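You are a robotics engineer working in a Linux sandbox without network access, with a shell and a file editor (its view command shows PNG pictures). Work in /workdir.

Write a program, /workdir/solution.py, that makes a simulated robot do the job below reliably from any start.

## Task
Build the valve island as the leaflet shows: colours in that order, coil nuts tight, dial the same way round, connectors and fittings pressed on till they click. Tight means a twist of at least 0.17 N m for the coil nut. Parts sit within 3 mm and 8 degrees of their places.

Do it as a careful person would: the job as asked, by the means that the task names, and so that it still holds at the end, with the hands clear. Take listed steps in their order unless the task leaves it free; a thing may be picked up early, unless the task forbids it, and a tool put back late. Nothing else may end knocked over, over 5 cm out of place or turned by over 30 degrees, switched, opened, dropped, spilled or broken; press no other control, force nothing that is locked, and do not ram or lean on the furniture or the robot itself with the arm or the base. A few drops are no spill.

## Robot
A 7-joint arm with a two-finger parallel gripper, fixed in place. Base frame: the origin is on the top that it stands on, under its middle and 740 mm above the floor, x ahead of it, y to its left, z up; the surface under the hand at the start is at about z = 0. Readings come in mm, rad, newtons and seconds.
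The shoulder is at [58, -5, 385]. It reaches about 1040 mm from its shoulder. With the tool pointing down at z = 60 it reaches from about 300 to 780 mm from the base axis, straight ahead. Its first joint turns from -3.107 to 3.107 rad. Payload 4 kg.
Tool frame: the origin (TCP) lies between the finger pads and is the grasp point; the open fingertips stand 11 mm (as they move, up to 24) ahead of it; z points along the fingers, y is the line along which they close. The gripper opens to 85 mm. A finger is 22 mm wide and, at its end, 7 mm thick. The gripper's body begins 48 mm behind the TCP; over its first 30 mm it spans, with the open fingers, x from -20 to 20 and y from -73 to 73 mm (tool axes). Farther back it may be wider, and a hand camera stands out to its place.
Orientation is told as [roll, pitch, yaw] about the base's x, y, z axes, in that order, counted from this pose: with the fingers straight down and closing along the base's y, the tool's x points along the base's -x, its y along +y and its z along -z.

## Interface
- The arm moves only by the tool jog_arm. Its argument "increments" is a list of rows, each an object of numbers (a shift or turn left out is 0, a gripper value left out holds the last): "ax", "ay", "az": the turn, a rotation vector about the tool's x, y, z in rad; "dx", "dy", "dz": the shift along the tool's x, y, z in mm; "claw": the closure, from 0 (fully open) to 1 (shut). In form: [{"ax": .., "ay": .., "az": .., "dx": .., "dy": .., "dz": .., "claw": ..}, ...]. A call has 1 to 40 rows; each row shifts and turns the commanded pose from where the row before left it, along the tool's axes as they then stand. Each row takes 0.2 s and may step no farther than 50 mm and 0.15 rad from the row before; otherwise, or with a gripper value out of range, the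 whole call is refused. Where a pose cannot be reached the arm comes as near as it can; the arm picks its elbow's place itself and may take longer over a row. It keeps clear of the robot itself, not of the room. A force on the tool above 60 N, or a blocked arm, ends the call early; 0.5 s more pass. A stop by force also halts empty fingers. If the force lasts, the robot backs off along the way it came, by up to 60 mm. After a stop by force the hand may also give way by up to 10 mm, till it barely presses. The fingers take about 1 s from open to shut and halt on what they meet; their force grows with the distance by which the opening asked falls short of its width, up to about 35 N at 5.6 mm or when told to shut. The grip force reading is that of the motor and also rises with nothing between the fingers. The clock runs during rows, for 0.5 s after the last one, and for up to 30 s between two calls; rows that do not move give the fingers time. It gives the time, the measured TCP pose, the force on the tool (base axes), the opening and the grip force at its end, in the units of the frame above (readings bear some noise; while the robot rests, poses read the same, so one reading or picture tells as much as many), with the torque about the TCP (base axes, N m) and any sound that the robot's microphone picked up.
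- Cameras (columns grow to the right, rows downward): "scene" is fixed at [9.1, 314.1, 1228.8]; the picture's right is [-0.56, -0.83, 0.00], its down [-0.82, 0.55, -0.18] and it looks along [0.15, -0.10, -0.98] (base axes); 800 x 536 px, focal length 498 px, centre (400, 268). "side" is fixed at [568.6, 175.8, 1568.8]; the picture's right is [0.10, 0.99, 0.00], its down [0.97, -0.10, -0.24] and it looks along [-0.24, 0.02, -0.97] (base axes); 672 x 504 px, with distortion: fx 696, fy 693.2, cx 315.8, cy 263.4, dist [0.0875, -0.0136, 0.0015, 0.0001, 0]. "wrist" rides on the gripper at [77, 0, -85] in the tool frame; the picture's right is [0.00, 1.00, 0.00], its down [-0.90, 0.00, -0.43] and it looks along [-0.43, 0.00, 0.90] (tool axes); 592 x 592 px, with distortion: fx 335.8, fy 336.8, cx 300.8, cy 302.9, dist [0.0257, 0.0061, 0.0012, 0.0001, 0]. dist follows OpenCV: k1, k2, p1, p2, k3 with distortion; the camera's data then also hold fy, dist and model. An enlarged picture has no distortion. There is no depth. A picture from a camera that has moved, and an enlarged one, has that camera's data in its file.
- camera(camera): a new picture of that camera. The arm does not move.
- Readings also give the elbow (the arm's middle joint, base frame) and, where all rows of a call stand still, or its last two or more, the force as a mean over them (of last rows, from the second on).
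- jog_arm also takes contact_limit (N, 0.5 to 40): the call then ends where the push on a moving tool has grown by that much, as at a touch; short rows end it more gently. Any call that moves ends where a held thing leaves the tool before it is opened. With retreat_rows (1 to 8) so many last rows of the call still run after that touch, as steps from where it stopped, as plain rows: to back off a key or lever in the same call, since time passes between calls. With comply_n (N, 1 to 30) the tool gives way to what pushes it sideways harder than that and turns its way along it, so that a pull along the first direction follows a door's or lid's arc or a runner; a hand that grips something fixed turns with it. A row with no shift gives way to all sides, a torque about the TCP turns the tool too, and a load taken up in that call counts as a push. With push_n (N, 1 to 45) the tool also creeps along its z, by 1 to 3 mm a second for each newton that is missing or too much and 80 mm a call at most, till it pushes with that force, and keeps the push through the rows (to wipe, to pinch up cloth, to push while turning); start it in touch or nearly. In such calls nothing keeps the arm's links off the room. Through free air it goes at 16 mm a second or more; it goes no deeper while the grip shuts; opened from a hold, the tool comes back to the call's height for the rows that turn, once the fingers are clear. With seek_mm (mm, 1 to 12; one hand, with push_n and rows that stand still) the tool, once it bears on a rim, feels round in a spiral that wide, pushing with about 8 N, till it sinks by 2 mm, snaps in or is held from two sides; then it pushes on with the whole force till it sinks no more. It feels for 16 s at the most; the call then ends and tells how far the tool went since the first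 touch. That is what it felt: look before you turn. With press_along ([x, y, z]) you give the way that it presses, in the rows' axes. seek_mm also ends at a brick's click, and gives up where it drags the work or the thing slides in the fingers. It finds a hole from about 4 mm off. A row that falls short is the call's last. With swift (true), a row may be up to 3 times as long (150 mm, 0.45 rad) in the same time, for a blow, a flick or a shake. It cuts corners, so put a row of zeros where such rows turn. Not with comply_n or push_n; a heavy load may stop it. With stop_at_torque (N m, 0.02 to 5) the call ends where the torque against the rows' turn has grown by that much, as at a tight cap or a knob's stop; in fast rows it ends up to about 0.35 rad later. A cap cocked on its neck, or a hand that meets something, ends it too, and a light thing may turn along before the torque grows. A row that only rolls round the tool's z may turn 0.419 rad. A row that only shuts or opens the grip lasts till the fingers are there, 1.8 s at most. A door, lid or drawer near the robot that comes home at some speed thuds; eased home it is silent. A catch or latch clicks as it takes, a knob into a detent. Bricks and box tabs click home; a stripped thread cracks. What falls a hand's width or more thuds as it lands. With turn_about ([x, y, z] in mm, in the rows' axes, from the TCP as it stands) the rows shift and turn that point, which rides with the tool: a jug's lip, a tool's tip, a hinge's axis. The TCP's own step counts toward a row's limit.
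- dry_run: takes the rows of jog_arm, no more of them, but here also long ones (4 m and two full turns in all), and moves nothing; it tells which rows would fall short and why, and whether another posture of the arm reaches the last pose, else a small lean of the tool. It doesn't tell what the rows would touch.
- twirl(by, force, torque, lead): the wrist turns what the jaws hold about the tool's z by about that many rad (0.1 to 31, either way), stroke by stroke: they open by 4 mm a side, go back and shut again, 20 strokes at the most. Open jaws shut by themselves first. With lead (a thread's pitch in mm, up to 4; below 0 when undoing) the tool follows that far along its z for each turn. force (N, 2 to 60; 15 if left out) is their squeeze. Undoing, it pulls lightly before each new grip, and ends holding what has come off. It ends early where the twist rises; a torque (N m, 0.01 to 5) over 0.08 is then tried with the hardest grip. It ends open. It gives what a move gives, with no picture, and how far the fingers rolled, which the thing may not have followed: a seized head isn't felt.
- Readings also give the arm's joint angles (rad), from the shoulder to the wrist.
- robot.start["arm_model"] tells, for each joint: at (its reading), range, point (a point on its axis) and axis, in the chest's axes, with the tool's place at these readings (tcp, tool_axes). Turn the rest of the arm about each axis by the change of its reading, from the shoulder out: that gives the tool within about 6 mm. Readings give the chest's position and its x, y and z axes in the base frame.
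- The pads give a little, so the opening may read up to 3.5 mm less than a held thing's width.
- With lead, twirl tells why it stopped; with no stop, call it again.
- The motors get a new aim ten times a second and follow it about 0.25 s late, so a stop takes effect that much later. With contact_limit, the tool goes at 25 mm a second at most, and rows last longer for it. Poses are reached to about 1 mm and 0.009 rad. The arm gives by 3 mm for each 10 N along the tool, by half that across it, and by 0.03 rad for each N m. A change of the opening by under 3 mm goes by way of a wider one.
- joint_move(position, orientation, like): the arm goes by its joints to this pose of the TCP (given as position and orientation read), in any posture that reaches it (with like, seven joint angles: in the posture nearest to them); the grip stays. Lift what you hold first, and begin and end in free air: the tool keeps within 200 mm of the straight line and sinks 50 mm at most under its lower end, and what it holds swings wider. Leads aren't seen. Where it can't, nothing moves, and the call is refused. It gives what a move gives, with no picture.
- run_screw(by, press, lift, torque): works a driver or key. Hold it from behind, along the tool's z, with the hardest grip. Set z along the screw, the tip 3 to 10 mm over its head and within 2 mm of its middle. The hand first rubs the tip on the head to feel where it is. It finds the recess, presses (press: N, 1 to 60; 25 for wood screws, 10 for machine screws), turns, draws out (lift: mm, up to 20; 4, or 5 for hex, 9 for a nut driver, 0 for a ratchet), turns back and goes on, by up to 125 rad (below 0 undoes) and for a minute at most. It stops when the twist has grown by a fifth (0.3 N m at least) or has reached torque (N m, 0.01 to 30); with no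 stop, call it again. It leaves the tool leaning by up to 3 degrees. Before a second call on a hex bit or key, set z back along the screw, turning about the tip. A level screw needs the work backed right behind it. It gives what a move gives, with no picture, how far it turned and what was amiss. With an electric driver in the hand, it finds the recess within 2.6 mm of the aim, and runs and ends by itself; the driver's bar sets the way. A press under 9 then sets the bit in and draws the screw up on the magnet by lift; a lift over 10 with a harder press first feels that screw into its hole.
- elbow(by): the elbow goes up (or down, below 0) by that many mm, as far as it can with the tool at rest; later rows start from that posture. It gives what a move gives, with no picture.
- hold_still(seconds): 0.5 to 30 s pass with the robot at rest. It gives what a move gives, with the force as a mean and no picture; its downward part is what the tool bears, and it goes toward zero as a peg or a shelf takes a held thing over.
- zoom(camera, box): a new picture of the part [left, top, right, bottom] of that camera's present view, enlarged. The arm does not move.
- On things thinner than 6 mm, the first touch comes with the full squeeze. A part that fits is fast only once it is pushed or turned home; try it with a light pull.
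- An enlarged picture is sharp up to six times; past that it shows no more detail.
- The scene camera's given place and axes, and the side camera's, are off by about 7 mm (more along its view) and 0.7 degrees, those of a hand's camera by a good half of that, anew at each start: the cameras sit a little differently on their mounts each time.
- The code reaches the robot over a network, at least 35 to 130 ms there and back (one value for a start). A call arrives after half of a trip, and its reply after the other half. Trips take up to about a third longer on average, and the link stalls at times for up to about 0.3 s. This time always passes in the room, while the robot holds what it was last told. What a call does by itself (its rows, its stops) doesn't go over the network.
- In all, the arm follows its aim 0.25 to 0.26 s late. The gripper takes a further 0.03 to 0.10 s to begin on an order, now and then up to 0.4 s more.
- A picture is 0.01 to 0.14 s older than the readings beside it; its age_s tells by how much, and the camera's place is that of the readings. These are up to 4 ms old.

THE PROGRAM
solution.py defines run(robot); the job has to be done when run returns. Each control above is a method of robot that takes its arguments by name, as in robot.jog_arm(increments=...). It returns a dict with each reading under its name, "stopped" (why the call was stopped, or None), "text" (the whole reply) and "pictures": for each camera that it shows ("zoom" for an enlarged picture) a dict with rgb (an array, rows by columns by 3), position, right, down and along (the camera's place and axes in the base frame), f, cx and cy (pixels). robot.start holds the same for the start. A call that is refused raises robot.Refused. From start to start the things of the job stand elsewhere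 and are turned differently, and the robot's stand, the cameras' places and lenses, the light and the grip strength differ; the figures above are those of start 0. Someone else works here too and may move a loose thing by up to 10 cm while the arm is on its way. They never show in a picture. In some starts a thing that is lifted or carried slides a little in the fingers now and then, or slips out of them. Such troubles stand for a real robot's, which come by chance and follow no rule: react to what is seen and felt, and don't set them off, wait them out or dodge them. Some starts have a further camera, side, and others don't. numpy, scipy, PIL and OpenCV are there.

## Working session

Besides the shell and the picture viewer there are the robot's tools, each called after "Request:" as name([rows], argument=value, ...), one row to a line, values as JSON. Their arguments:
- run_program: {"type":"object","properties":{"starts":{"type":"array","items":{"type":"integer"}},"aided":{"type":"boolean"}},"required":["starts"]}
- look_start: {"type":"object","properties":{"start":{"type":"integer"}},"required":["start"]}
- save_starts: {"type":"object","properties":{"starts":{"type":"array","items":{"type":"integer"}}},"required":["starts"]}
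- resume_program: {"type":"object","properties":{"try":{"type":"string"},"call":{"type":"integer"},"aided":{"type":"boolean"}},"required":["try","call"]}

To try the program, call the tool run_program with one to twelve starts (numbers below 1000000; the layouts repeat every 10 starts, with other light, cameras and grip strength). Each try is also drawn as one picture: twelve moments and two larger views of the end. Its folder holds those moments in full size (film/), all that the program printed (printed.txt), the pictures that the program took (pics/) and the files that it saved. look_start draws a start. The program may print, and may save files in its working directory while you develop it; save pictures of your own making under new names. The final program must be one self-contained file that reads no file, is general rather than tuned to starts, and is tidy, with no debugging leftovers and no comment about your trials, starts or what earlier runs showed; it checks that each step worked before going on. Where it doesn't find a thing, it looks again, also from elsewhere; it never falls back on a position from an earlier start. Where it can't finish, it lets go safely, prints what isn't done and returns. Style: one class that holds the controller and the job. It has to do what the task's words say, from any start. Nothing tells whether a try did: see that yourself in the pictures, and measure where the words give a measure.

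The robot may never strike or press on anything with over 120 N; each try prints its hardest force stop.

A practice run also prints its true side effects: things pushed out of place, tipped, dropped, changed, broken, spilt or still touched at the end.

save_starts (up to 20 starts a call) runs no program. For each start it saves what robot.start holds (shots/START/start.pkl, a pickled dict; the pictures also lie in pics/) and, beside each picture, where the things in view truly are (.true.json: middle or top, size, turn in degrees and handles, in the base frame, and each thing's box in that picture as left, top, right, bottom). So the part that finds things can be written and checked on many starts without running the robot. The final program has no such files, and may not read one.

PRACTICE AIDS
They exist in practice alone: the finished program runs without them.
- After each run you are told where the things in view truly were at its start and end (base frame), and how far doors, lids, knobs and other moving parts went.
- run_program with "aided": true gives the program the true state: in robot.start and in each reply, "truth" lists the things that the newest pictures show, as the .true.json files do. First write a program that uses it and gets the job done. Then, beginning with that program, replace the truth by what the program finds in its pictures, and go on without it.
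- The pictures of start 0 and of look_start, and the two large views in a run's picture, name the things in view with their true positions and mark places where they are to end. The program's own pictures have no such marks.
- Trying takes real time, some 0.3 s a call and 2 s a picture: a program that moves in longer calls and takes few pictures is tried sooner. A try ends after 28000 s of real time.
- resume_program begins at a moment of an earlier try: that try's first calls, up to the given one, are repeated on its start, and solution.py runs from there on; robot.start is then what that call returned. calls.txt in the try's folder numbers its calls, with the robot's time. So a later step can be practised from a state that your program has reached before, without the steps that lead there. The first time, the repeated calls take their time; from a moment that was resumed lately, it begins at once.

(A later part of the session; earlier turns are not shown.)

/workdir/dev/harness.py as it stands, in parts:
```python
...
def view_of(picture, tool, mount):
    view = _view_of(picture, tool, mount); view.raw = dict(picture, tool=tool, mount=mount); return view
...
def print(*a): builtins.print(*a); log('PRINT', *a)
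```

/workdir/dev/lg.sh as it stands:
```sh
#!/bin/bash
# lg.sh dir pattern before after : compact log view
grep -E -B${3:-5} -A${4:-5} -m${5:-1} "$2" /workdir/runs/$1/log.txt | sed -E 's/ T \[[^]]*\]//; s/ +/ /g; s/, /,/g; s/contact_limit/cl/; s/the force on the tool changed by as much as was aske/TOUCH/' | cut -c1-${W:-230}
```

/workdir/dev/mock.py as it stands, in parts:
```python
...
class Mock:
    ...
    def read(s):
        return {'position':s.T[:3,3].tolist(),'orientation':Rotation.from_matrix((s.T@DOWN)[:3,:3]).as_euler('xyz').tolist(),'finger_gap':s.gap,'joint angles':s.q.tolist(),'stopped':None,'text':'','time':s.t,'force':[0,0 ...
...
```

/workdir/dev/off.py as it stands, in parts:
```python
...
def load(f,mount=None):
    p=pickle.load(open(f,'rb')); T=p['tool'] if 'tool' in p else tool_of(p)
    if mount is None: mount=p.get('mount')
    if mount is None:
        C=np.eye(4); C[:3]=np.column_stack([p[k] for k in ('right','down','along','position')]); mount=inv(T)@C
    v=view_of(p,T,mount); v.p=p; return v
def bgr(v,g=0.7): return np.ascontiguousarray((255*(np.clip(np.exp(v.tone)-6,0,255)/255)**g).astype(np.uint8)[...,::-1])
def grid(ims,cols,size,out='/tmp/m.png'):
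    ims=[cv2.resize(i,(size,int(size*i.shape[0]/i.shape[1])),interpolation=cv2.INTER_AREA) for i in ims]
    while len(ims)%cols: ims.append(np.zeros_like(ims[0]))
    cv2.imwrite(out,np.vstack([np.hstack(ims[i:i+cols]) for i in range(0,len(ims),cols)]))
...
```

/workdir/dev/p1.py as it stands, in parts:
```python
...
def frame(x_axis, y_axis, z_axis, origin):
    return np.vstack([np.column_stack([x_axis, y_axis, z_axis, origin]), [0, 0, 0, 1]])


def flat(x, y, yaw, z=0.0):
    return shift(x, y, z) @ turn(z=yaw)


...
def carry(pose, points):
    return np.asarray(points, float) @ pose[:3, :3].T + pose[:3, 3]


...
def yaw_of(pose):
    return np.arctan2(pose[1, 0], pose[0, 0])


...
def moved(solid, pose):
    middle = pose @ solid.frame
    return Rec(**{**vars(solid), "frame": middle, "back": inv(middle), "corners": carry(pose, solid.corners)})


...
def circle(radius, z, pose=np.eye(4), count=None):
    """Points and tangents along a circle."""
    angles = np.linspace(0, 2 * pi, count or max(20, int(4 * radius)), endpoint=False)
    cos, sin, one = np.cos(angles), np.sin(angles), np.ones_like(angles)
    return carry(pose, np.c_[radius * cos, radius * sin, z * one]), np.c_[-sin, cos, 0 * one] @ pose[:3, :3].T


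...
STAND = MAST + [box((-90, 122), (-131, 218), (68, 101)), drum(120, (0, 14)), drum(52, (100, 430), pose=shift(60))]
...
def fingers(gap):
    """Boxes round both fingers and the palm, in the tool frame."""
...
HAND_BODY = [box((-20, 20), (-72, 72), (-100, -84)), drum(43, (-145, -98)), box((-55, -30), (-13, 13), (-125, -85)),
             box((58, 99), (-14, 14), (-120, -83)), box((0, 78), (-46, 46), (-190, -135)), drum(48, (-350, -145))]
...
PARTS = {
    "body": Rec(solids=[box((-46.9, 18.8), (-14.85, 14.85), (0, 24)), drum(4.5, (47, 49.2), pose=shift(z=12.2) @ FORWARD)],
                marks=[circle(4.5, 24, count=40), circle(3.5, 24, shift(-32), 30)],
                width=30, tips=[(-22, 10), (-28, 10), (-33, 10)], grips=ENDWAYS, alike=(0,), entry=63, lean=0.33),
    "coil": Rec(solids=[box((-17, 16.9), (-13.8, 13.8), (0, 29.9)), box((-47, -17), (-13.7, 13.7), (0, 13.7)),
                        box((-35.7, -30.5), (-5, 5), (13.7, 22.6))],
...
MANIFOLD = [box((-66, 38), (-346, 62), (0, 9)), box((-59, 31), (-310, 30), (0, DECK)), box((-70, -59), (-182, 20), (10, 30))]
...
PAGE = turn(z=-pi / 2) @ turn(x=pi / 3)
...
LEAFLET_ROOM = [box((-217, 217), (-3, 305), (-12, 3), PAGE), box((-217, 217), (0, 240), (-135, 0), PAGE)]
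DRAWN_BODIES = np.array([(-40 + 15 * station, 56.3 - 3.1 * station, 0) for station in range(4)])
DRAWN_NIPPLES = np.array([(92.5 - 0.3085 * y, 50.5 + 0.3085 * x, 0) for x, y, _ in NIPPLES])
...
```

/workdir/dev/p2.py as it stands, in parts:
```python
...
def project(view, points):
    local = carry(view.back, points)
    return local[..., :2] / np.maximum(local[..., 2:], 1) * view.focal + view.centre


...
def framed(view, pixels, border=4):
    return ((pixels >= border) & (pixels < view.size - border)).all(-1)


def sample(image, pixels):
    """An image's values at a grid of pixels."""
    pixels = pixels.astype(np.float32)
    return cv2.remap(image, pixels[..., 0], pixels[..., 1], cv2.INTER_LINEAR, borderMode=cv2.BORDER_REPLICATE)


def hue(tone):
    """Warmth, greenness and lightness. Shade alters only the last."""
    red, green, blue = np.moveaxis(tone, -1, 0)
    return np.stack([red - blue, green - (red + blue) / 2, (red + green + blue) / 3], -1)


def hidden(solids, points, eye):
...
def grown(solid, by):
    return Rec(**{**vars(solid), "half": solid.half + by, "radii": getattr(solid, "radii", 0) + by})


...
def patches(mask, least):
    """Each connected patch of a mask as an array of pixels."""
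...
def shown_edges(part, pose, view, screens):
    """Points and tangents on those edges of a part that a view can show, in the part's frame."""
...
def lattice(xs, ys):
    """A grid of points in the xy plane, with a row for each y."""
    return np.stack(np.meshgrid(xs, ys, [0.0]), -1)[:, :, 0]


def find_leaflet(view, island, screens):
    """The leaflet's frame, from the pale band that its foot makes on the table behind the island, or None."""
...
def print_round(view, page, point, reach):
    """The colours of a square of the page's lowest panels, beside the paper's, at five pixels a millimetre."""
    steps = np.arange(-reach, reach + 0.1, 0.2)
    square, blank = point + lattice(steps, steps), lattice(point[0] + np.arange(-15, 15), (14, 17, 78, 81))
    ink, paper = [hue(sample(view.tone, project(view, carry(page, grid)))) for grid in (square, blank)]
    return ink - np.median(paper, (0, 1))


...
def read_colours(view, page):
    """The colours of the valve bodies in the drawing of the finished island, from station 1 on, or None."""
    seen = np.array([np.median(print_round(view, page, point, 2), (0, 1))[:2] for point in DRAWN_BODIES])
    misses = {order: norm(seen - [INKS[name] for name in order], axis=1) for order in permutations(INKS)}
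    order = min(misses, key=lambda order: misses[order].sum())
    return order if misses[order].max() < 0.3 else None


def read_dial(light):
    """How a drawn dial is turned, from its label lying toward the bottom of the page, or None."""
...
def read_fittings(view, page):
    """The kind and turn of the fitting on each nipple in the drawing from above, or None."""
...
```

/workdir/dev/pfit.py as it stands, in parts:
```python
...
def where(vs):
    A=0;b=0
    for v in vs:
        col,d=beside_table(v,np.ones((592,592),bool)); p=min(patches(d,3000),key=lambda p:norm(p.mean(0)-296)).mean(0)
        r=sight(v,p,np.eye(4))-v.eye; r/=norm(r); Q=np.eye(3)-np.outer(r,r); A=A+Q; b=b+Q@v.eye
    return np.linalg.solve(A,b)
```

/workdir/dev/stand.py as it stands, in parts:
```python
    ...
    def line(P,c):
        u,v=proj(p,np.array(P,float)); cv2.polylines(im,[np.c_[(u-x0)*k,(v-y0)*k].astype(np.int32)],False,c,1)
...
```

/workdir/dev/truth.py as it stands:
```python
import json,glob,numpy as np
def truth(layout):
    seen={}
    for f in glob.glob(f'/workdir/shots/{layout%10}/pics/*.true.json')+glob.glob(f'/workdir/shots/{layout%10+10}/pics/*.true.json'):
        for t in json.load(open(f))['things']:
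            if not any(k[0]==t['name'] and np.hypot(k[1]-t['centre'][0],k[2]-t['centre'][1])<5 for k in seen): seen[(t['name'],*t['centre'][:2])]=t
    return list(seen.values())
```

```bash
cd /workdir; grep -n -E "^(=====|located|PRINT|seated|take|move)" runs/018_start45/log.txt | sed -E 's/ +/ /g' | cut -c1-130 | sed -n '6,48p'; ls runs/018_start45/*.pk | xargs -n1 basename | tr '\n' ' ' | cut -c1-700; echo; sed -n '170,200p' runs/018_start45/calls.txt | tr '\n' ';'; ls runs/018_start45/pics | sed -n '60,70p'
```

```text
91:move [ 211.93 -127.39 27.74 12.37 -1.63 164.57] 22.852523496393104
120:located ('coil', None) [371.48 59.99 0. 0. 0. -85.24] 0.63 0.4
121:move [ 370.23 74.98 26.1 -0. -0. -175.24] 63.900000000000006
139:===== ('body', 'blue') 270.2 229
143:located ('body', 'blue') [125.53 528.07 0. 0. 0. 12.01] 0.9 0.8
144:take [ 103.09 523.3 33.53 3.36 0.35 -167.96] hold [-22.94 -0. 33.53 -3.6 0. 179.96]
156:PRINT blue body: it slipped out of the fingers
158:PRINT blue body: the arm was stopped on its way
162:located ('body', 'blue') [279.3 160.2 0. 0. 0. 0. ] 0.0 0
187:located ('body', 'blue') [317.56 459.5 0. 0. 0. -12.73] 0.84 0.2
188:take [295.18 464.56 33.53 -3.35 0.37 167.24] hold [-22.94 0. 33.53 -3.6 0. 179.96]
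210:seated [ 0.03 0.02 -0.93 0. 0. 0.05] 0.76
211:===== ('body', 'red') 391.0 325
217:located ('body', 'red') [383.28 419.91 0. 0. 0. 48. ] 0.92 0.7
218:take [ 369.19 404.26 33.53 -2.64 -1.18 -131.98] hold [-21.06 -0. 33.53 3.6 -0. 179.96]
229:PRINT red body: it slipped out of the fingers
233:located ('body', 'red') [342.49 411.04 0. 0. 0. 150.68] 0.35 0
236:located ('body', 'red') [342.57 410.78 0. 0. 0. 150.83] 0.27 0
262:located ('body', 'red') [385.97 423.18 0. 0. 0. 60.74] 0.82 0.6
263:take [ 375.68 404.81 33.53 -2.39 -1.4 -119.24] hold [-21.06 0. 33.53 3.6 -0. 179.96]
285:seated [ 0.01 -0.07 -0.99 0. 0. 0.77] 0.65
286:===== ('body', 'green') 497.2 401
292:located ('body', 'green') [434.91 270.03 0. 0. 0. 121.34] 0.87 0.6
293:take [448.01 248.53 33.38 -3.52 -6.26 -58.58] hold [-25.18 -0. 33.38 10.79 -0. 179.68]
303:PRINT green body: it slipped out of the fingers
305:PRINT green body: the arm was stopped on its way
311:located ('body', 'green') [479.2 292.45 0. 0. 0. 114.32] 0.88 0.7
312:take [489.57 269.5 33.38 -3.94 -6.11 -65.6 ] hold [-25.18 0. 33.38 10.79 -0. 179.68]
334:seated [ 0.01 0.09 -0.62 0. 0. -0.77] 0.65
335:===== ('body', 'yellow') 565.0 464
341:located ('body', 'yellow') [ 21.42 375.49 0. 0. 0. 58.91] 0.87 0.8
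342:take [ 8.42 353.92 33.38 -7.26 -4.1 -120.92] hold [-25.18 0. 33.38 10.79 -0. 179.68]
354:PRINT yellow body: it slipped out of the fingers
356:PRINT yellow body: the arm was stopped on its way
365:located ('body', 'yellow') [246.72 257.29 0. 0. 0. 15.59] 0.89 0.7
366:take [ 222.47 250.52 33.38 -9.86 -1.35 -164.13] hold [-25.18 0. 33.38 10.79 -0. 179.68]
388:seated [-0.01 0.07 0.08 0. 0. -0.37] 0.91
389:===== ('coil', None) 662.0 548
395:located ('coil', None) [412.8 86.08 0. 0. 0. -74.77] 0.75 0.1
396:take [411.49 90.9 33.69 0. -0. 105.23] hold [ -5. 0. 33.69 0. -0. 180. ]
418:seated [ 0. 0.06 0.29 0. 0. -0.09] 0.88
419:===== ('coil', None) 707.9 594
425:located ('coil', None) [ 234.07 375.93 0. -0. -0. -151.16] 0.69 0.0
0098a.pk 0102a.pk 0110a.pk 0114a.pk 0119a.pk 0124b.pk 0127b.pk 0135c.pk 0138c.pk 0149a.pk 0155b.pk 0158b.pk 0163c.pk 0171a.pk 0175b.pk 0178b.pk 0188a.pk 0225a.pk 0229b.pk 0232b.pk 0239c.pk 0245d.pk 0252a.pk 0256b.pk 0259b.pk 0267a.pk 0271a.pk 0309a.pk 0313b.pk 0316b.pk 0323c.pk 0329d.pk 0336a.pk 0340b.pk 0343b.pk 0354a.pk 0358b.pk 0361b.pk 0368c.pk 0374d.pk 0381a.pk 0385b.pk 0388b.pk 0404a.pk 0408b.pk 0411b.pk 0418c.pk 0424d.pk 0431a.pk 0435b.pk 0438b.pk 0445c.pk 0451d.pk 0458a.pk 0462b.pk 0465b.pk 0472a.pk 0476b.pk 0479b.pk 0486c.pk 0492d.pk 0499a.pk 0503b.pk 0506b.pk 0513c.pk 0519d.pk 0526a.pk 0530b.pk 0533b.pk 0541c.pk 0547d.pk 0555a.pk 0559b.pk 0562b.pk 0570c.pk 0578d.pk 0584a.pk 0588b.p

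170 276.0 s camera;171 276.1 s zoom;172 278.3 s jog_arm;173 283.2 s joint_move;174 284.2 s hold_still;175 284.2 s zoom;176 287.4 s jog_arm;177 288.5 s hold_still;178 288.5 s zoom;179 289.7 s jog_arm;180 291.3 s jog_arm;181 292.6 s joint_move;182 295.5 s joint_move;183 296.5 s joint_move;184 306.6 s joint_move;185 308.3 s jog_arm;186 309.4 s hold_still;187 309.4 s camera;188 309.5 s zoom;189 318.8 s joint_move;190 319.8 s hold_still;191 319.9 s camera;192 322.3 s joint_move;193 323.4 s hold_still;194 323.4 s camera;195 325.1 s joint_move;196 326.2 s hold_still;197 326.2 s camera;198 328.4 s joint_move;199 329.5 s hold_still;200 329.5 s camera;119_wrist.png
120_zoom.json
120_zoom.png
124_wrist.json
124_wrist.png
125_zoom.json
125_zoom.png
133_wrist.json
133_wrist.png
134_zoom.json
134_zoom.png
```

```bash
cd /workdir; cat >> dev/off.py <<'EOF'

import json,os
def pics_of(run):
    run='/workdir/runs/'+run
    calls=[int(l.split()[0]) for l in open(run+'/calls.txt') if l.split()[3] in('camera','zoom')]
    files=sorted([f for f in glob.glob(run+'/pics/*.png') if not os.path.basename(f).startswith('000_')],key=lambda f:int(os.path.basename(f).split('_')[0]))
    assert len(calls)==len(files),(len(calls),len(files))
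    return dict(zip(calls,files))
def picture_of(f):
    p=json.load(open(f[:-4]+'.json')); p['rgb']=cv2.imread(f)[...,::-1]; return p
def noted(run,name):
    k=pickle.load(open(f'/workdir/runs/{run}/{name}.pk','rb')); p=picture_of(pics_of(run)[int(name[:4])])
    v=view_of(p,k['tool'],k['mount']); v.k=k; v.part=PARTS[k['kind']]; v.fit=k['pose']
    v.screens=[moved(s,k['tool']) for s in fingers(k['gap'])+HAND_BODY[:1]]+STAND+[moved(s,k['island']) for s in MANIFOLD]
    return v
def draw(v,part=None,pose=None,text=''):
    im=bgr(v,0.6)
    if part is not None:
        for u in project(v,carry(pose,shown_edges(part,pose,v,v.screens)[0])): cv2.circle(im,(int(round(u[0])),int(round(u[1]))),1,(0,255,0),-1)
    cv2.putText(im,text,(5,30),0,1,(0,255,255),2); return im
EOF
cat > /tmp/v1.py <<'EOF'
exec(open('/workdir/dev/off.py').read())
r='018_start45'; print(json.load(open(pics_of(r)[171][:-4]+'.json')))
grid([draw(noted(r,n),text=n) for n in '0171a 0225a 0252a 0267a 0309a 0336a 0354a 0381a 0404a 0340b 0358b 0374d'.split()],4,380)
EOF
python3 /tmp/v1.py
```

```text
{'position': [110.9, 525.9, 245.6], 'right': [1.0, -0.0001, -0.0061], 'down': [-0.0002, -0.9999, -0.0119], 'along': [-0.0061, 0.0119, -0.9999], 'f': 1284.6, 'cx': 293.2, 'cy': 299.6, 'age_s': 0.022}
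```

View /tmp/m.png

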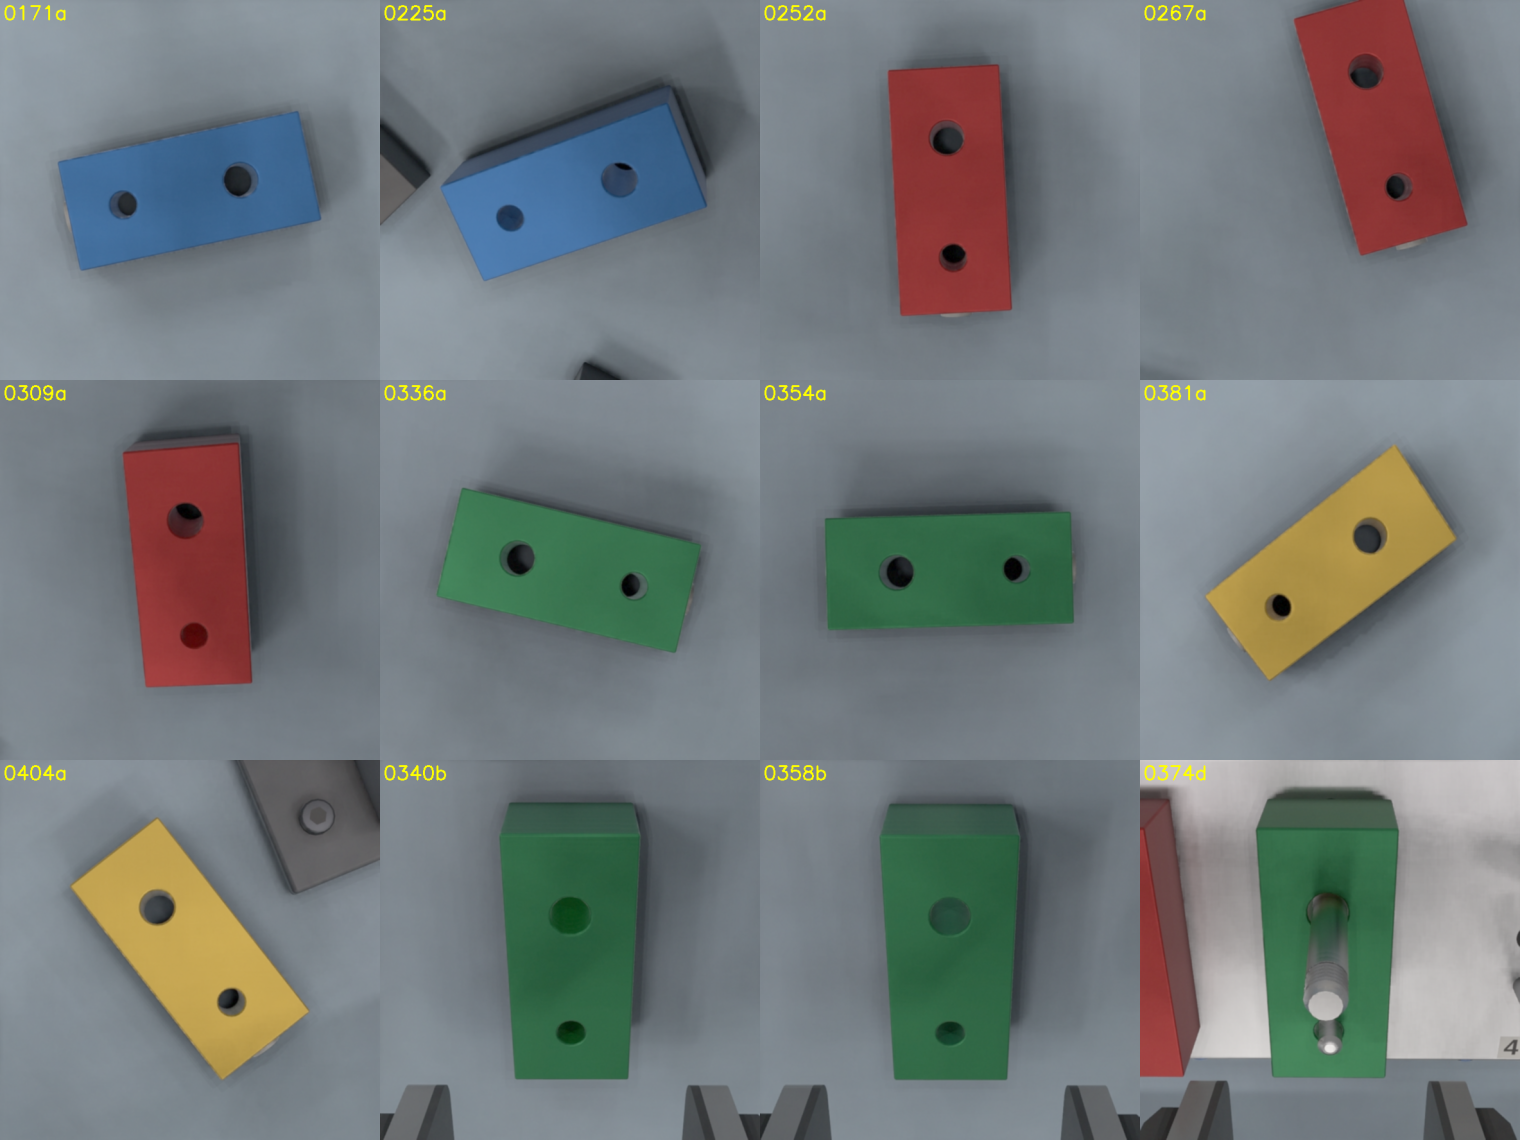

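```bash
cd /workdir; echo 49; W=300 dev/lg.sh 018_start49 "PRINT connector: the arm" 22 3 | sed -E 's/ F \[[^]]*\]//' | cut -c1-250; echo 41;  dev/lg.sh 018_start41 "lies badly" 12 0 2 | grep -vE "^ [0-9]+ (jog|hold)" | cut -c1-200; echo 42; dev/lg.sh 018_start42 "lies badly" 12 0 1 | grep -vE "^ [0-9]+ (jog|hold)" | cut -c1-200; echo 47; dev/lg.sh 018_start47 "lies badly" 12 0 1 | grep -vE "^ [0-9]+ (jog|hold)" | cut -c1-200
```

```text
49
===== ('connector',None) 1459.0 1305
 471 joint_move 0 t 1464.6 [274.3,-8.9,138.3] [0.195,-0.119,1.906] gap 35.8 0.1 q [0.27,0.57,0.48,2.4,-0.53,0.53,-0.55] dq 0.01 
 472 joint_move 0 t 1469.9 [196.2,-85.0,126.9] [-0.319,-0.25,3.136] gap 35.8 0.1 q [-0.63,0.63,0.12,2.42,-0.3,0.51,1.0] dq 0.01 
 473 joint_move 0 t 1475.1 [135.6,-109.8,130.2] [-0.169,0.494,-2.038] gap 35.8 0.1 q [-1.53,0.7,-0.22,2.44,-0.08,0.51,2.55] dq 0.02 
 474 jog_arm 1 t 1476.5 [135.8,-110.0,130.3] [-0.157,0.498,-2.033] gap 85.3 0.1 q [-1.54,0.7,-0.23,2.44,-0.09,0.5,2.56] 
 475 hold_still 0 {'seconds': 0.5} t 1477.5 [135.8,-109.9,130.2] [-0.157,0.498,-2.033] gap 85.3 0.1 q [-1.54,0.7,-0.23,2.44,-0.09,0.5,2.56] 
located ('connector',None) [139.98 -66.08 0. 0. 0. 112.36] 0.57 0.4
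move [ 151.45 -65.74 30.53 -42.98 -8.49 -152.32] 29.900000000000006
 478 jog_arm 1 t 1480.7 [135.8,-109.9,130.2] [-0.157,0.498,-2.033] gap 42.7 0.1 q [-1.54,0.7,-0.23,2.44,-0.09,0.5,2.56] 
 479 joint_move 0 t 1484.9 [150.4,-74.3,123.9] [-0.513,-0.071,-2.353] gap 42.7 0.1 q [-0.67,0.7,0.0,2.44,0.02,0.52,1.43] dq 0.02 
 480 joint_move 0 t 1489.2 [180.2,-53.8,129.6] [-0.003,-0.55,-2.749] gap 42.7 0.1 q [0.17,0.7,0.2,2.45,0.16,0.52,0.25] dq 0.01 
 481 joint_move 0 t 1490.4 [180.4,-53.8,81.5] [-0.003,-0.551,-2.749] gap 42.7 0.1 q [0.16,0.88,0.19,2.44,0.15,0.36,0.23] dq 0.02 
 482 hold_still 0 {'seconds': 0.5} t 1491.5 [180.4,-53.8,81.5] [-0.004,-0.55,-2.749] gap 42.7 0.1 q [0.16,0.88,0.19,2.44,0.16,0.35,0.23] 
confirm [ 0.23 0.78 0. 0. 0. -0.09] 0.85
 484 jog_arm 13 {'cl': 5} t 1494.7 [150.5,-66.3,31.2] [-0.003,-0.551,-2.749] gap 42.7 0.1 q [0.14,1.1,0.21,2.49,0.17,0.08,0.22] 
 485 hold_still 0 {'seconds': 0.5} t 1495.8 [151.1,-66.1,31.3] [-0.004,-0.55,-2.749] gap 42.7 0.0 q [0.14,1.09,0.21,2.49,0.17,0.08,0.22] 
confirm [-0.04 -0.58 0. 0. 0. -0.11] 0.83
 487 jog_arm 1 t 1497.0 [151.1,-66.1,31.3] [-0.004,-0.55,-2.749] gap 29.9 24.8 q [0.14,1.09,0.21,2.49,0.17,0.08,0.22] 
 488 jog_arm 6 t 1498.8 [179.6,-55.0,83.1] [-0.003,-0.548,-2.749] gap 29.9 24.8 q [0.16,0.87,0.19,2.44,0.16,0.35,0.23] 
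 489 joint_move 0 t 1500.1 [179.5,-55.5,130.1] [-0.003,-0.55,-2.749] gap 29.9 25.0 q [0.16,0.7,0.2,2.45,0.17,0.52,0.24] dq 0.00 
 490 joint_move 0 t 1502.7 [268.0,-187.2,109.1] [0.049,-0.548,2.663] gap 29.9 25.2 q [-0.54,0.85,0.1,1.91,0.07,0.93,0.11] dq 0.01 
 491 joint_move 0 t 1505.0 [226.4,-355.6,125.3] [0.005,-0.555,1.97] gap 29.9 24.8 q [-1.14,0.97,0.01,1.44,-0.02,1.28,-0.01] dq 0.12 the force on the tool passed its limit at 60 N (the readings are from the forearm leant on something,up to 53 N | hard
PRINT connector: the arm was stopped on its way
 492 joint_move 0 t 1506.0 [230.7,-357.8,123.3] [-0.002,-0.543,1.965] gap 29.9 25.2 q [-1.14,0.97,0.01,1.44,-0.03,1.27,-0.01] dq 0.15 the arm was blocked (forearm on something outside); the commanded pose the forearm leant on something,up to 64 N | h
PRINT Stopped: the arm was stopped on its way. Not mounted: connector,connector,connector,connector,silencer,silencer,cap,gauge.
 493 joint_move 0 t 1507.0 [234.0,-359.5,121.2] [-0.009,-0.534,1.965] gap 29.9 24.2 q [-1.14,0.97,0.01,1.44,-0.04,1.26,-0.01] dq 0.15 the arm was blocked (forearm on something outside); the commanded pose the forearm leant on something,up to 65 N | h
41
located ('body','green') [139.72 415.91 0. 0. 0. -61.92] 0.87 0.5
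take [129.81 434.49 33.53 2.36 -1.42 118.06] hold [-21.06 0. 33.53 3.6 -0. 179.96]
 169 joint_move 0 t 281.4 [130.9,432.7,93.4] [0.0,-0.04,2.061] F [-0.1,-0.4,-0.2] gap 43.5 0.1 q [1.39,0.77,0.0,1.92,-0.07,0.42,-2.4] dq 0.06 
confirm [0.07 0.01 0. 0. 0. 0.02] 0.91
confirm [ 0.2 -0.36 0. 0. 0. 0. ] 0.94
PRINT green body: it lies badly in the fingers
--
located ('body','green') [474.16 335.45 0. 0. 0. 44.75] 0.9 0.6
take [ 459.2 320.62 33.53 -2.7 -1.11 -135.23] hold [-21.06 -0. 33.53 3.6 -0. 179.96]
 191 joint_move 0 t 319.4 [461.2,322.0,93.7] [0.002,-0.039,-2.365] F [-0.6,-0.8,-0.6] gap 42.6 0.1 q [0.67,0.9,-0.01,1.56,0.02,0.72,0.08] dq 0.02 
confirm [-0.11 0.03 0. 0. 0. -0.05] 0.86
confirm [-0.08 0.01 0. 0. 0. -0.05] 0.89
PRINT green body: it lies badly in the fingers
42
fastened False 7.7 [-0.8,0.5,-0.1]
in hand [-0.01 -0. -0. -0.01 0.01 -0.05] 0.89 wide [-0.63 -0.03 -0.86 0.05 -0.02 -0.16] 0.89 gap 22.2
over [ 0.99 0.83 -12.6 0.12 0.06 -0.27]
fastened False 8.8 [0.6,-1.3,1.1]
in hand [-0.02 -0. -0.01 0.01 0.07 -0.03] 0.89 wide [-0.48 -0.02 -0.71 0.04 -0.1 -0.12] 0.89 gap 22.2
PRINT connector: it lies badly in the fingers
47
over [ -0.33 -0.37 -13.72 -0.07 -0.26 0.03]
fastened False 13.7 [-0.2,-0.8,-0.7]
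in hand [ 0.06 -0.05 -0. -0.28 -0.32 0. ] 0.85 wide [-0.47 0.46 -1.16 -0.95 -1.11 0.01] 0.91 gap 23.8
 490 joint_move 0 t 1155.1 [303.2,311.4,145.4] [0.011,-0.026,-2.361] F [0.2,-1.1,-0.7] gap 23.8 28.0 q [0.9,0.62,-0.01,1.99,0.02,0.56,-0.15] dq 0.03 
in hand [-0.01 -0.15 -0. -0.18 -0.19 0. ] 0.83 wide [-0.61 0.49 -1.14 -0.5 -0.52 -0. ] 0.88 gap 23.8
 493 joint_move 0 t 1160.1 [303.8,309.7,145.2] [0.007,-0.035,-3.14] F [-0.6,0.4,0.0] gap 23.8 27.8 q [0.88,0.62,-0.01,2.0,-0.03,0.55,-0.86] dq 0.01 
in hand [ 0.05 0.1 0. -0.16 -0.19 0. ] 0.86 wide [-0.8 0.96 -1.56 -0.25 -0.44 -0.01] 0.9 gap 23.8
PRINT nut: it lies badly in the fingers
```

```bash
cd /workdir; cat > /tmp/v1.py <<'EOF'
exec(open('/workdir/dev/off.py').read())
P=pics_of('018_start46'); print(list(P))
ims=[cv2.imread(f) for f in list(P.values())[:8]]
P=pics_of('018_start44'); ims+=[cv2.imread(P[k]) for k in P if 345<k<356][-2:]
P=pics_of('018_start45'); ims+=[cv2.imread(P[k]) for k in P if 800<k<828][-2:]
grid(ims,4,380)
EOF
python3 /tmp/v1.py
```

```text
[4, 7, 8, 11, 16, 17, 22, 28, 29, 35, 40, 41, 46]
```

View /tmp/m.png

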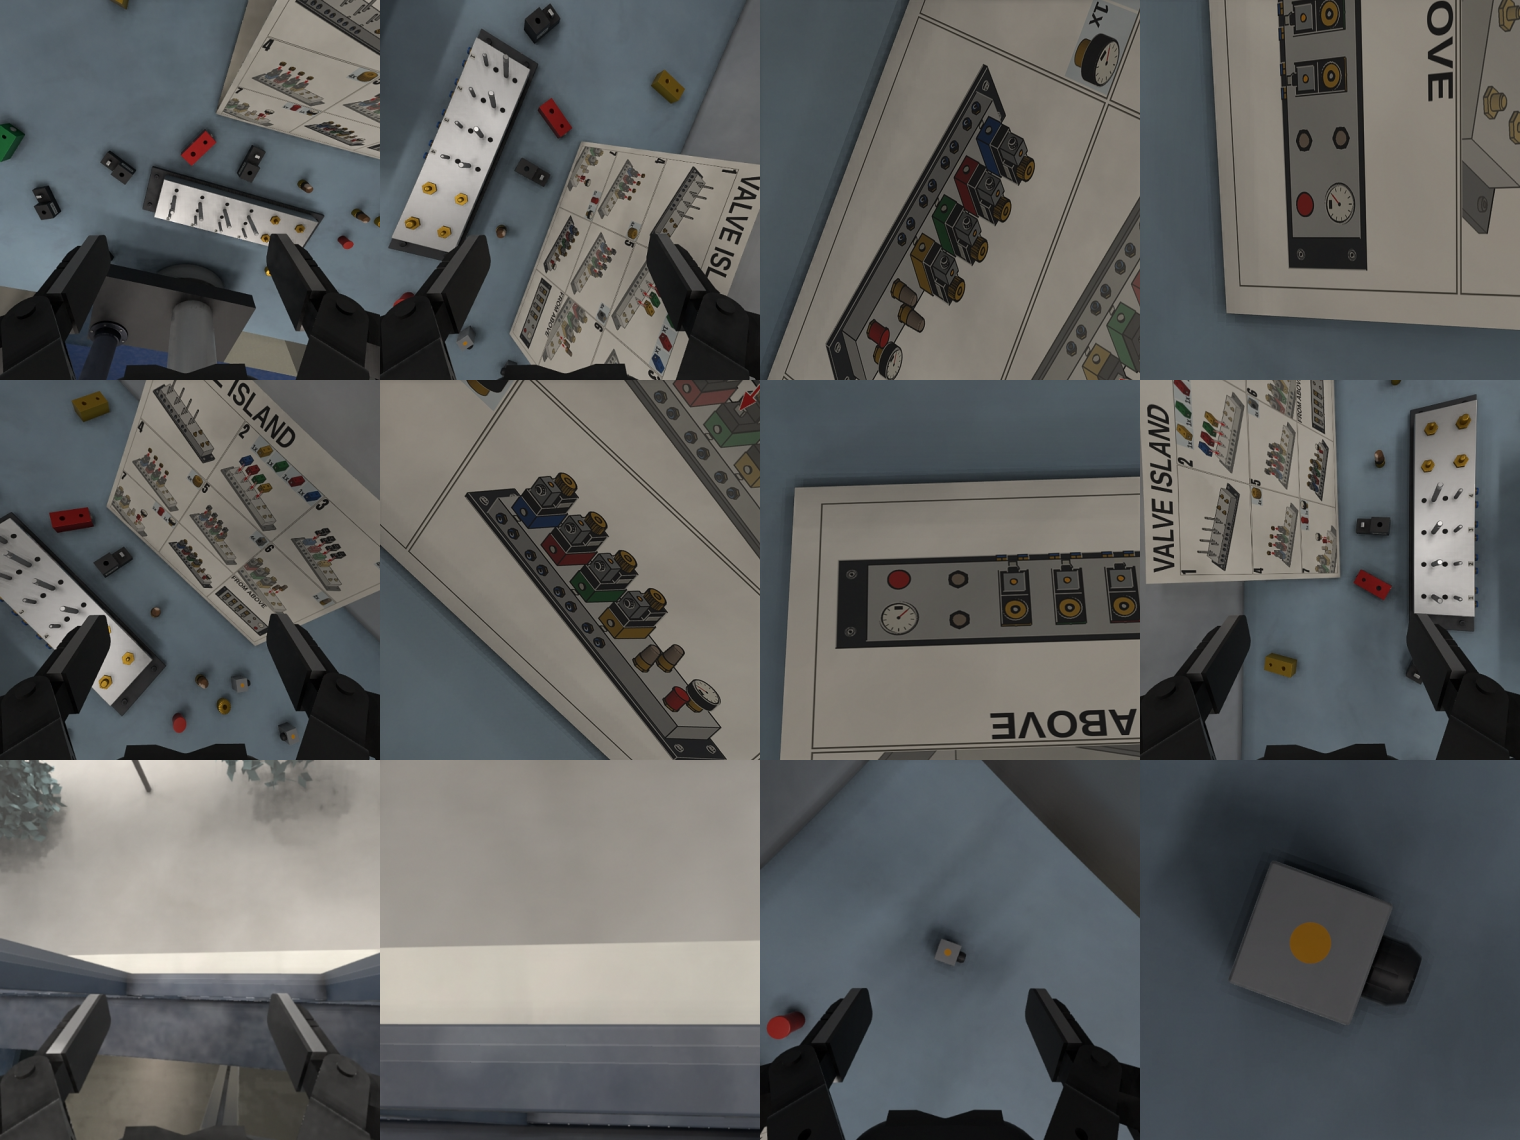

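```bash
cd /workdir; cat >> dev/off.py <<'EOF'
MOUNT0=frame([0,1,0],[-0.9,0,-0.4359],[-0.4359,0,0.9],[77,0,-85])
def raw_view(f):
    p=picture_of(f); C=frame(*[p[k] for k in ('right','down','along','position')])
    u,_,w=np.linalg.svd(C[:3,:3]); C[:3,:3]=u@w
    return view_of(p,C@inv(MOUNT0),MOUNT0)
EOF
cat > /tmp/v1.py <<'EOF'
exec(open('/workdir/dev/off.py').read())
P=pics_of('018_start46'); isl=flat(302,110,0)
for a,b,c in ((7,8,11),(16,17,22)):
    v=raw_view(P[a]); scr=[moved(s,v.tool) for s in fingers(85)+HAND_BODY[:1]]+STAND+[moved(s,isl) for s in MANIFOLD]
    lf=find_leaflet(v,isl,scr); print(lf[:3,3],np.degrees(yaw_of(lf))); page=lf@PAGE
    v=raw_view(P[b]); print(read_colours(v,page), np.array([np.median(print_round(v, page, point, 2), (0, 1)) for point in DRAWN_BODIES]).tolist())
    v=raw_view(P[c]); print(read_fittings(v,page), np.array([np.median(print_round(v, page, point, 2), (0, 1)) for point in DRAWN_NIPPLES]).round(2).tolist())
    light=print_round(v,page,DRAWN_NIPPLES[3],8)[...,2]; cv2.imwrite(f'/tmp/d{a}.png',cv2.resize(np.clip(255*np.exp(light)*0.8,0,255).astype(np.uint8),None,fx=4,fy=4))
    bright = light > np.percentile(light, (30, 90)).mean(); print(cv2.minEnclosingCircle(max(patches(bright, 1), key=len).astype(np.float32)), read_dial(light))
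# mosaics
ims=[]
for L in range(10):
    run=f'018_start4{L}' if L!=6 else None
    if run is None: continue
    P=pics_of(run); ks=[k for k in P if P[k].endswith('wrist.png')][2:13]
    G=lattice(np.arange(-200,1000,4.),np.arange(-950,1100,4.)); out=np.zeros(G.shape[:2]+(3,),np.uint8); best=np.full(G.shape[:2],1e9)
    for k in ks:
        v=raw_view(P[k]); u=project(v,G); scr=[moved(s,v.tool) for s in fingers(85)+HAND_BODY[:1]]
        ok=framed(v,u)&(carry(v.back,G)[...,2]>1)&~hidden([grown(s,4) for s in scr],G.reshape(-1,3),v.eye).reshape(G.shape[:2]); d=norm(G-v.eye,axis=-1)
        m=ok&(d<best); out[m]=sample(bgr(v,0.6),u)[m]; best[m]=d[m]
    for y in (-800,-500,0,500,800): cv2.line(out,(0,(y+950)//4),(12,(y+950)//4),(0,255,255),1)
    for x in (0,700): cv2.line(out,((x+200)//4,0),((x+200)//4,12),(0,255,255),1)
    ims.append(out[::-1].copy())
grid(ims,5,300)
EOF
python3 /tmp/v1.py; grep -h "^in hand" runs/018_start4?/log.txt | sed -E 's/[][]/ /g' | awk '{d=($11-$3)^2+($13-$5)^2; if (d>4 || $3*$3>1.5 || $9<0.7) print}' | sed -E 's/ +/ /g' | head -30
```

```text
[ 478.77 -136.13    0.  ] 2.500668606643168
('blue', 'red', 'green', 'yellow') [[-0.6733660697937012, -0.0555722713470459, -1.2205047607421875], [0.622734785079956, -0.34924912452697754, -1.2757651805877686], [-0.16658639907836914, 0.3464229106903076, -1.3303821086883545], [0.6349570751190186, 0.144822359085083, -0.9668245315551758]]
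None [[-0.029999999329447746, 0.0, -0.38999998569488525], [-0.029999999329447746, 0.0, -0.38999998569488525], [-0.029999999329447746, 0.0, -0.3700000047683716], [-0.029999999329447746, 0.0, -0.3799999952316284]]
((31.5, 29.5), 43.15679168701172) None
[ 476.96 -129.32    0.  ] 2.4573941227509626
('blue', 'red', 'green', 'yellow') [[-0.6643664836883545, -0.05921530723571777, -1.2126493453979492], [0.6062791347503662, -0.3503396511077881, -1.2635619640350342], [-0.16707754135131836, 0.3609006404876709, -1.3148508071899414], [0.7252426147460938, 0.16578316688537598, -0.9558875560760498]]
None [[-0.029999999329447746, 0.009999999776482582, -0.3700000047683716], [-0.03999999910593033, -0.0, -0.7300000190734863], [-0.029999999329447746, -0.0, -0.6700000166893005], [-0.029999999329447746, -0.0, -0.3499999940395355]]
((45.0, 25.5), 42.723045349121094) None
in hand 1.16 0.24 -0. -0.05 -0.12 0.09 0.66 wide 0.02 0.4 -2.43 0.13 -0.6 0.01 0.86 gap 28.3
in hand 1.56 0.11 -0.08 0.05 0.57 0.01 0.52 wide -1.11 0.31 -5.18 0.14 -1.63 0.19 0.84 gap 22.3
in hand 1.72 0.22 -0.07 -0.1 0.51 0.05 0.62 wide -0.17 0.08 -3.66 -0.13 -0.95 0.07 0.84 gap 21.9
in hand -1.52 0.05 0.02 0.04 -0.46 -0.04 0.65 wide 0.7 0.16 -3.71 0.13 0.67 -0.2 0.79 gap 21.9
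in hand -0.21 0.48 -0. 0.06 -0.28 0. 0.81 wide 2.95 2.53 3.08 3.16 -5.62 0.06 0.87 gap 23.5
in hand 0.04 -0.03 0. 0.17 -0.22 0. 0.85 wide 2.07 1.12 1.89 2.02 -3.63 -0.05 0.87 gap 23.7
in hand 1.86 -0.83 -0.36 0.07 0.29 -0.01 0.66 wide -0.4 -0.13 -3.49 0.08 -0.25 0.03 0.9 gap 23.1
in hand 0.59 0.34 0.41 0.04 -1.61 -0.1 0.69 wide 0.12 0.44 -0.94 0.04 -3.14 -0.27 0.85 gap 28.3
in hand -0.2 -0.08 -0. -0.24 -0.14 -0. 0.84 wide -0.58 1.1 -1.98 -1.46 -0.63 -0.01 0.9 gap 24.0
in hand 0.02 0.05 -0. 0.36 -0.05 0. 0.86 wide -0.33 -1.33 -1.99 1.15 -0.17 0.02 0.88 gap 24.2
in hand -0.03 -0.3 -0. -0.03 -0.28 -0. 0.83 wide -1.19 -0.03 -1.85 -0.17 -1.41 0.02 0.88 gap 23.8
```

View /tmp/m.png

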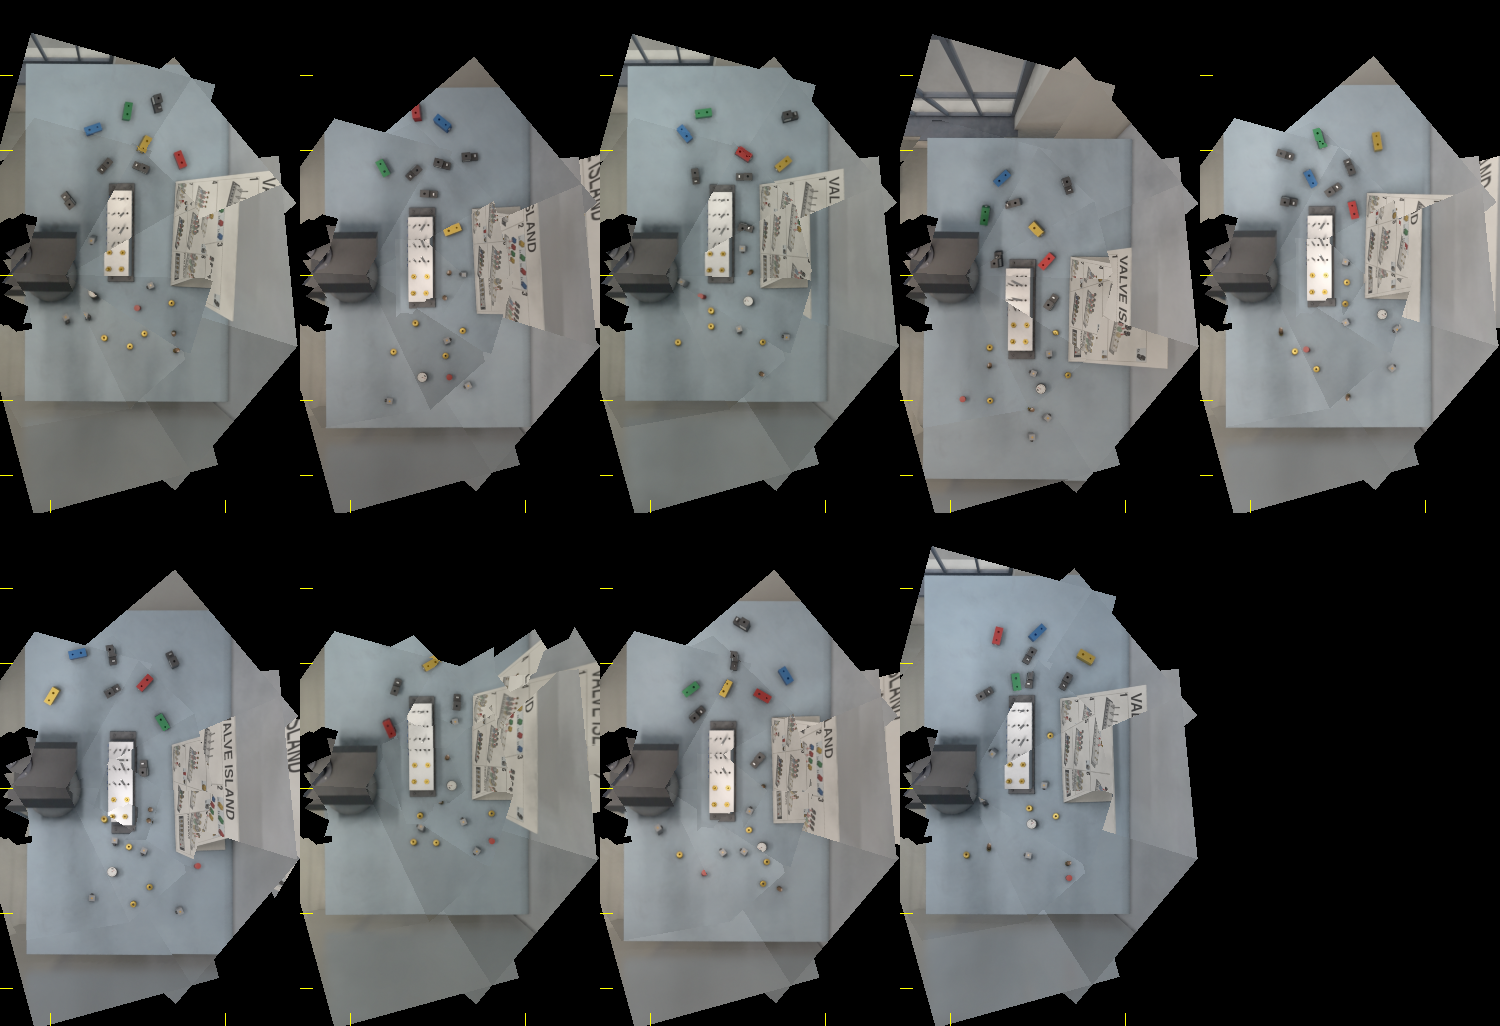

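```bash
cd /workdir; cat > /tmp/v1.py <<'EOF'
exec(open('/workdir/dev/off.py').read())
import warnings; warnings.simplefilter('ignore')
IY=[310,210,310,10,210,160,110,310,210,310]; LF=pickle.load(open('/workdir/dev/leaflets.pkl','rb'))
xs,ys=np.arange(-200,1000,10.),np.arange(-1000,1100,10.); G=lattice(xs,ys)
H=1000; W=1500; im=np.full((H,W,3),255,np.uint8); row=0
for L in (0,1,2,3,4,5,7,8,9):
    P=pics_of(f'018_start4{L}'); ks=[k for k in P if P[k].endswith('wrist.png')][2:13]
    for k in ks:
        v=raw_view(P[k]); u=project(v,G); scr=[moved(s,v.tool) for s in fingers(85)+HAND_BODY[:1]]+STAND+[moved(s,LF[L]) for s in LEAFLET_ROOM]+[moved(s,flat(302,IY[L],0)) for s in MANIFOLD[:2]]
        ok=framed(v,u)&(carry(v.back,G)[...,2]>1)&~hidden([grown(s,4) for s in scr],G.reshape(-1,3)+[0,0,1],v.eye).reshape(G.shape[:2])
        c=sample(hue(v.tone),u); c[~ok]=np.nan
        a=c[:,(xs>50)&(xs<650),0]; py=np.where((~np.isnan(a)).sum(1)>12,np.nanmedian(a,1),np.nan)
        a=c[(ys>IY[L]-780)&(ys<IY[L]+500),:,0]; px=np.where((~np.isnan(a)).sum(0)>12,np.nanmedian(a,0),np.nan)
        for prof,x0 in ((py,0),(px,900)):
            for i,p in enumerate(prof):
                if p==p: cv2.circle(im,(x0+4*i,int(row*110+40-p*130)),1,(0,0,200),-1)
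    for y in (IY[L]-812,IY[L]+540): cv2.line(im,(int((y+1000)*.4),row*110),(int((y+1000)*.4),row*110+100),(200,0,0),1)
    cv2.line(im,(900+368,row*110),(900+368,row*110+100),(200,0,0),1)
    for p in (0,-0.2): cv2.line(im,(0,int(row*110+40-p*130)),(W,int(row*110+40-p*130)),(200,200,200),1)
    row+=1
cv2.imwrite('/tmp/m.png',im)
EOF
python3 /tmp/v1.py
```

```text
(no output)
```

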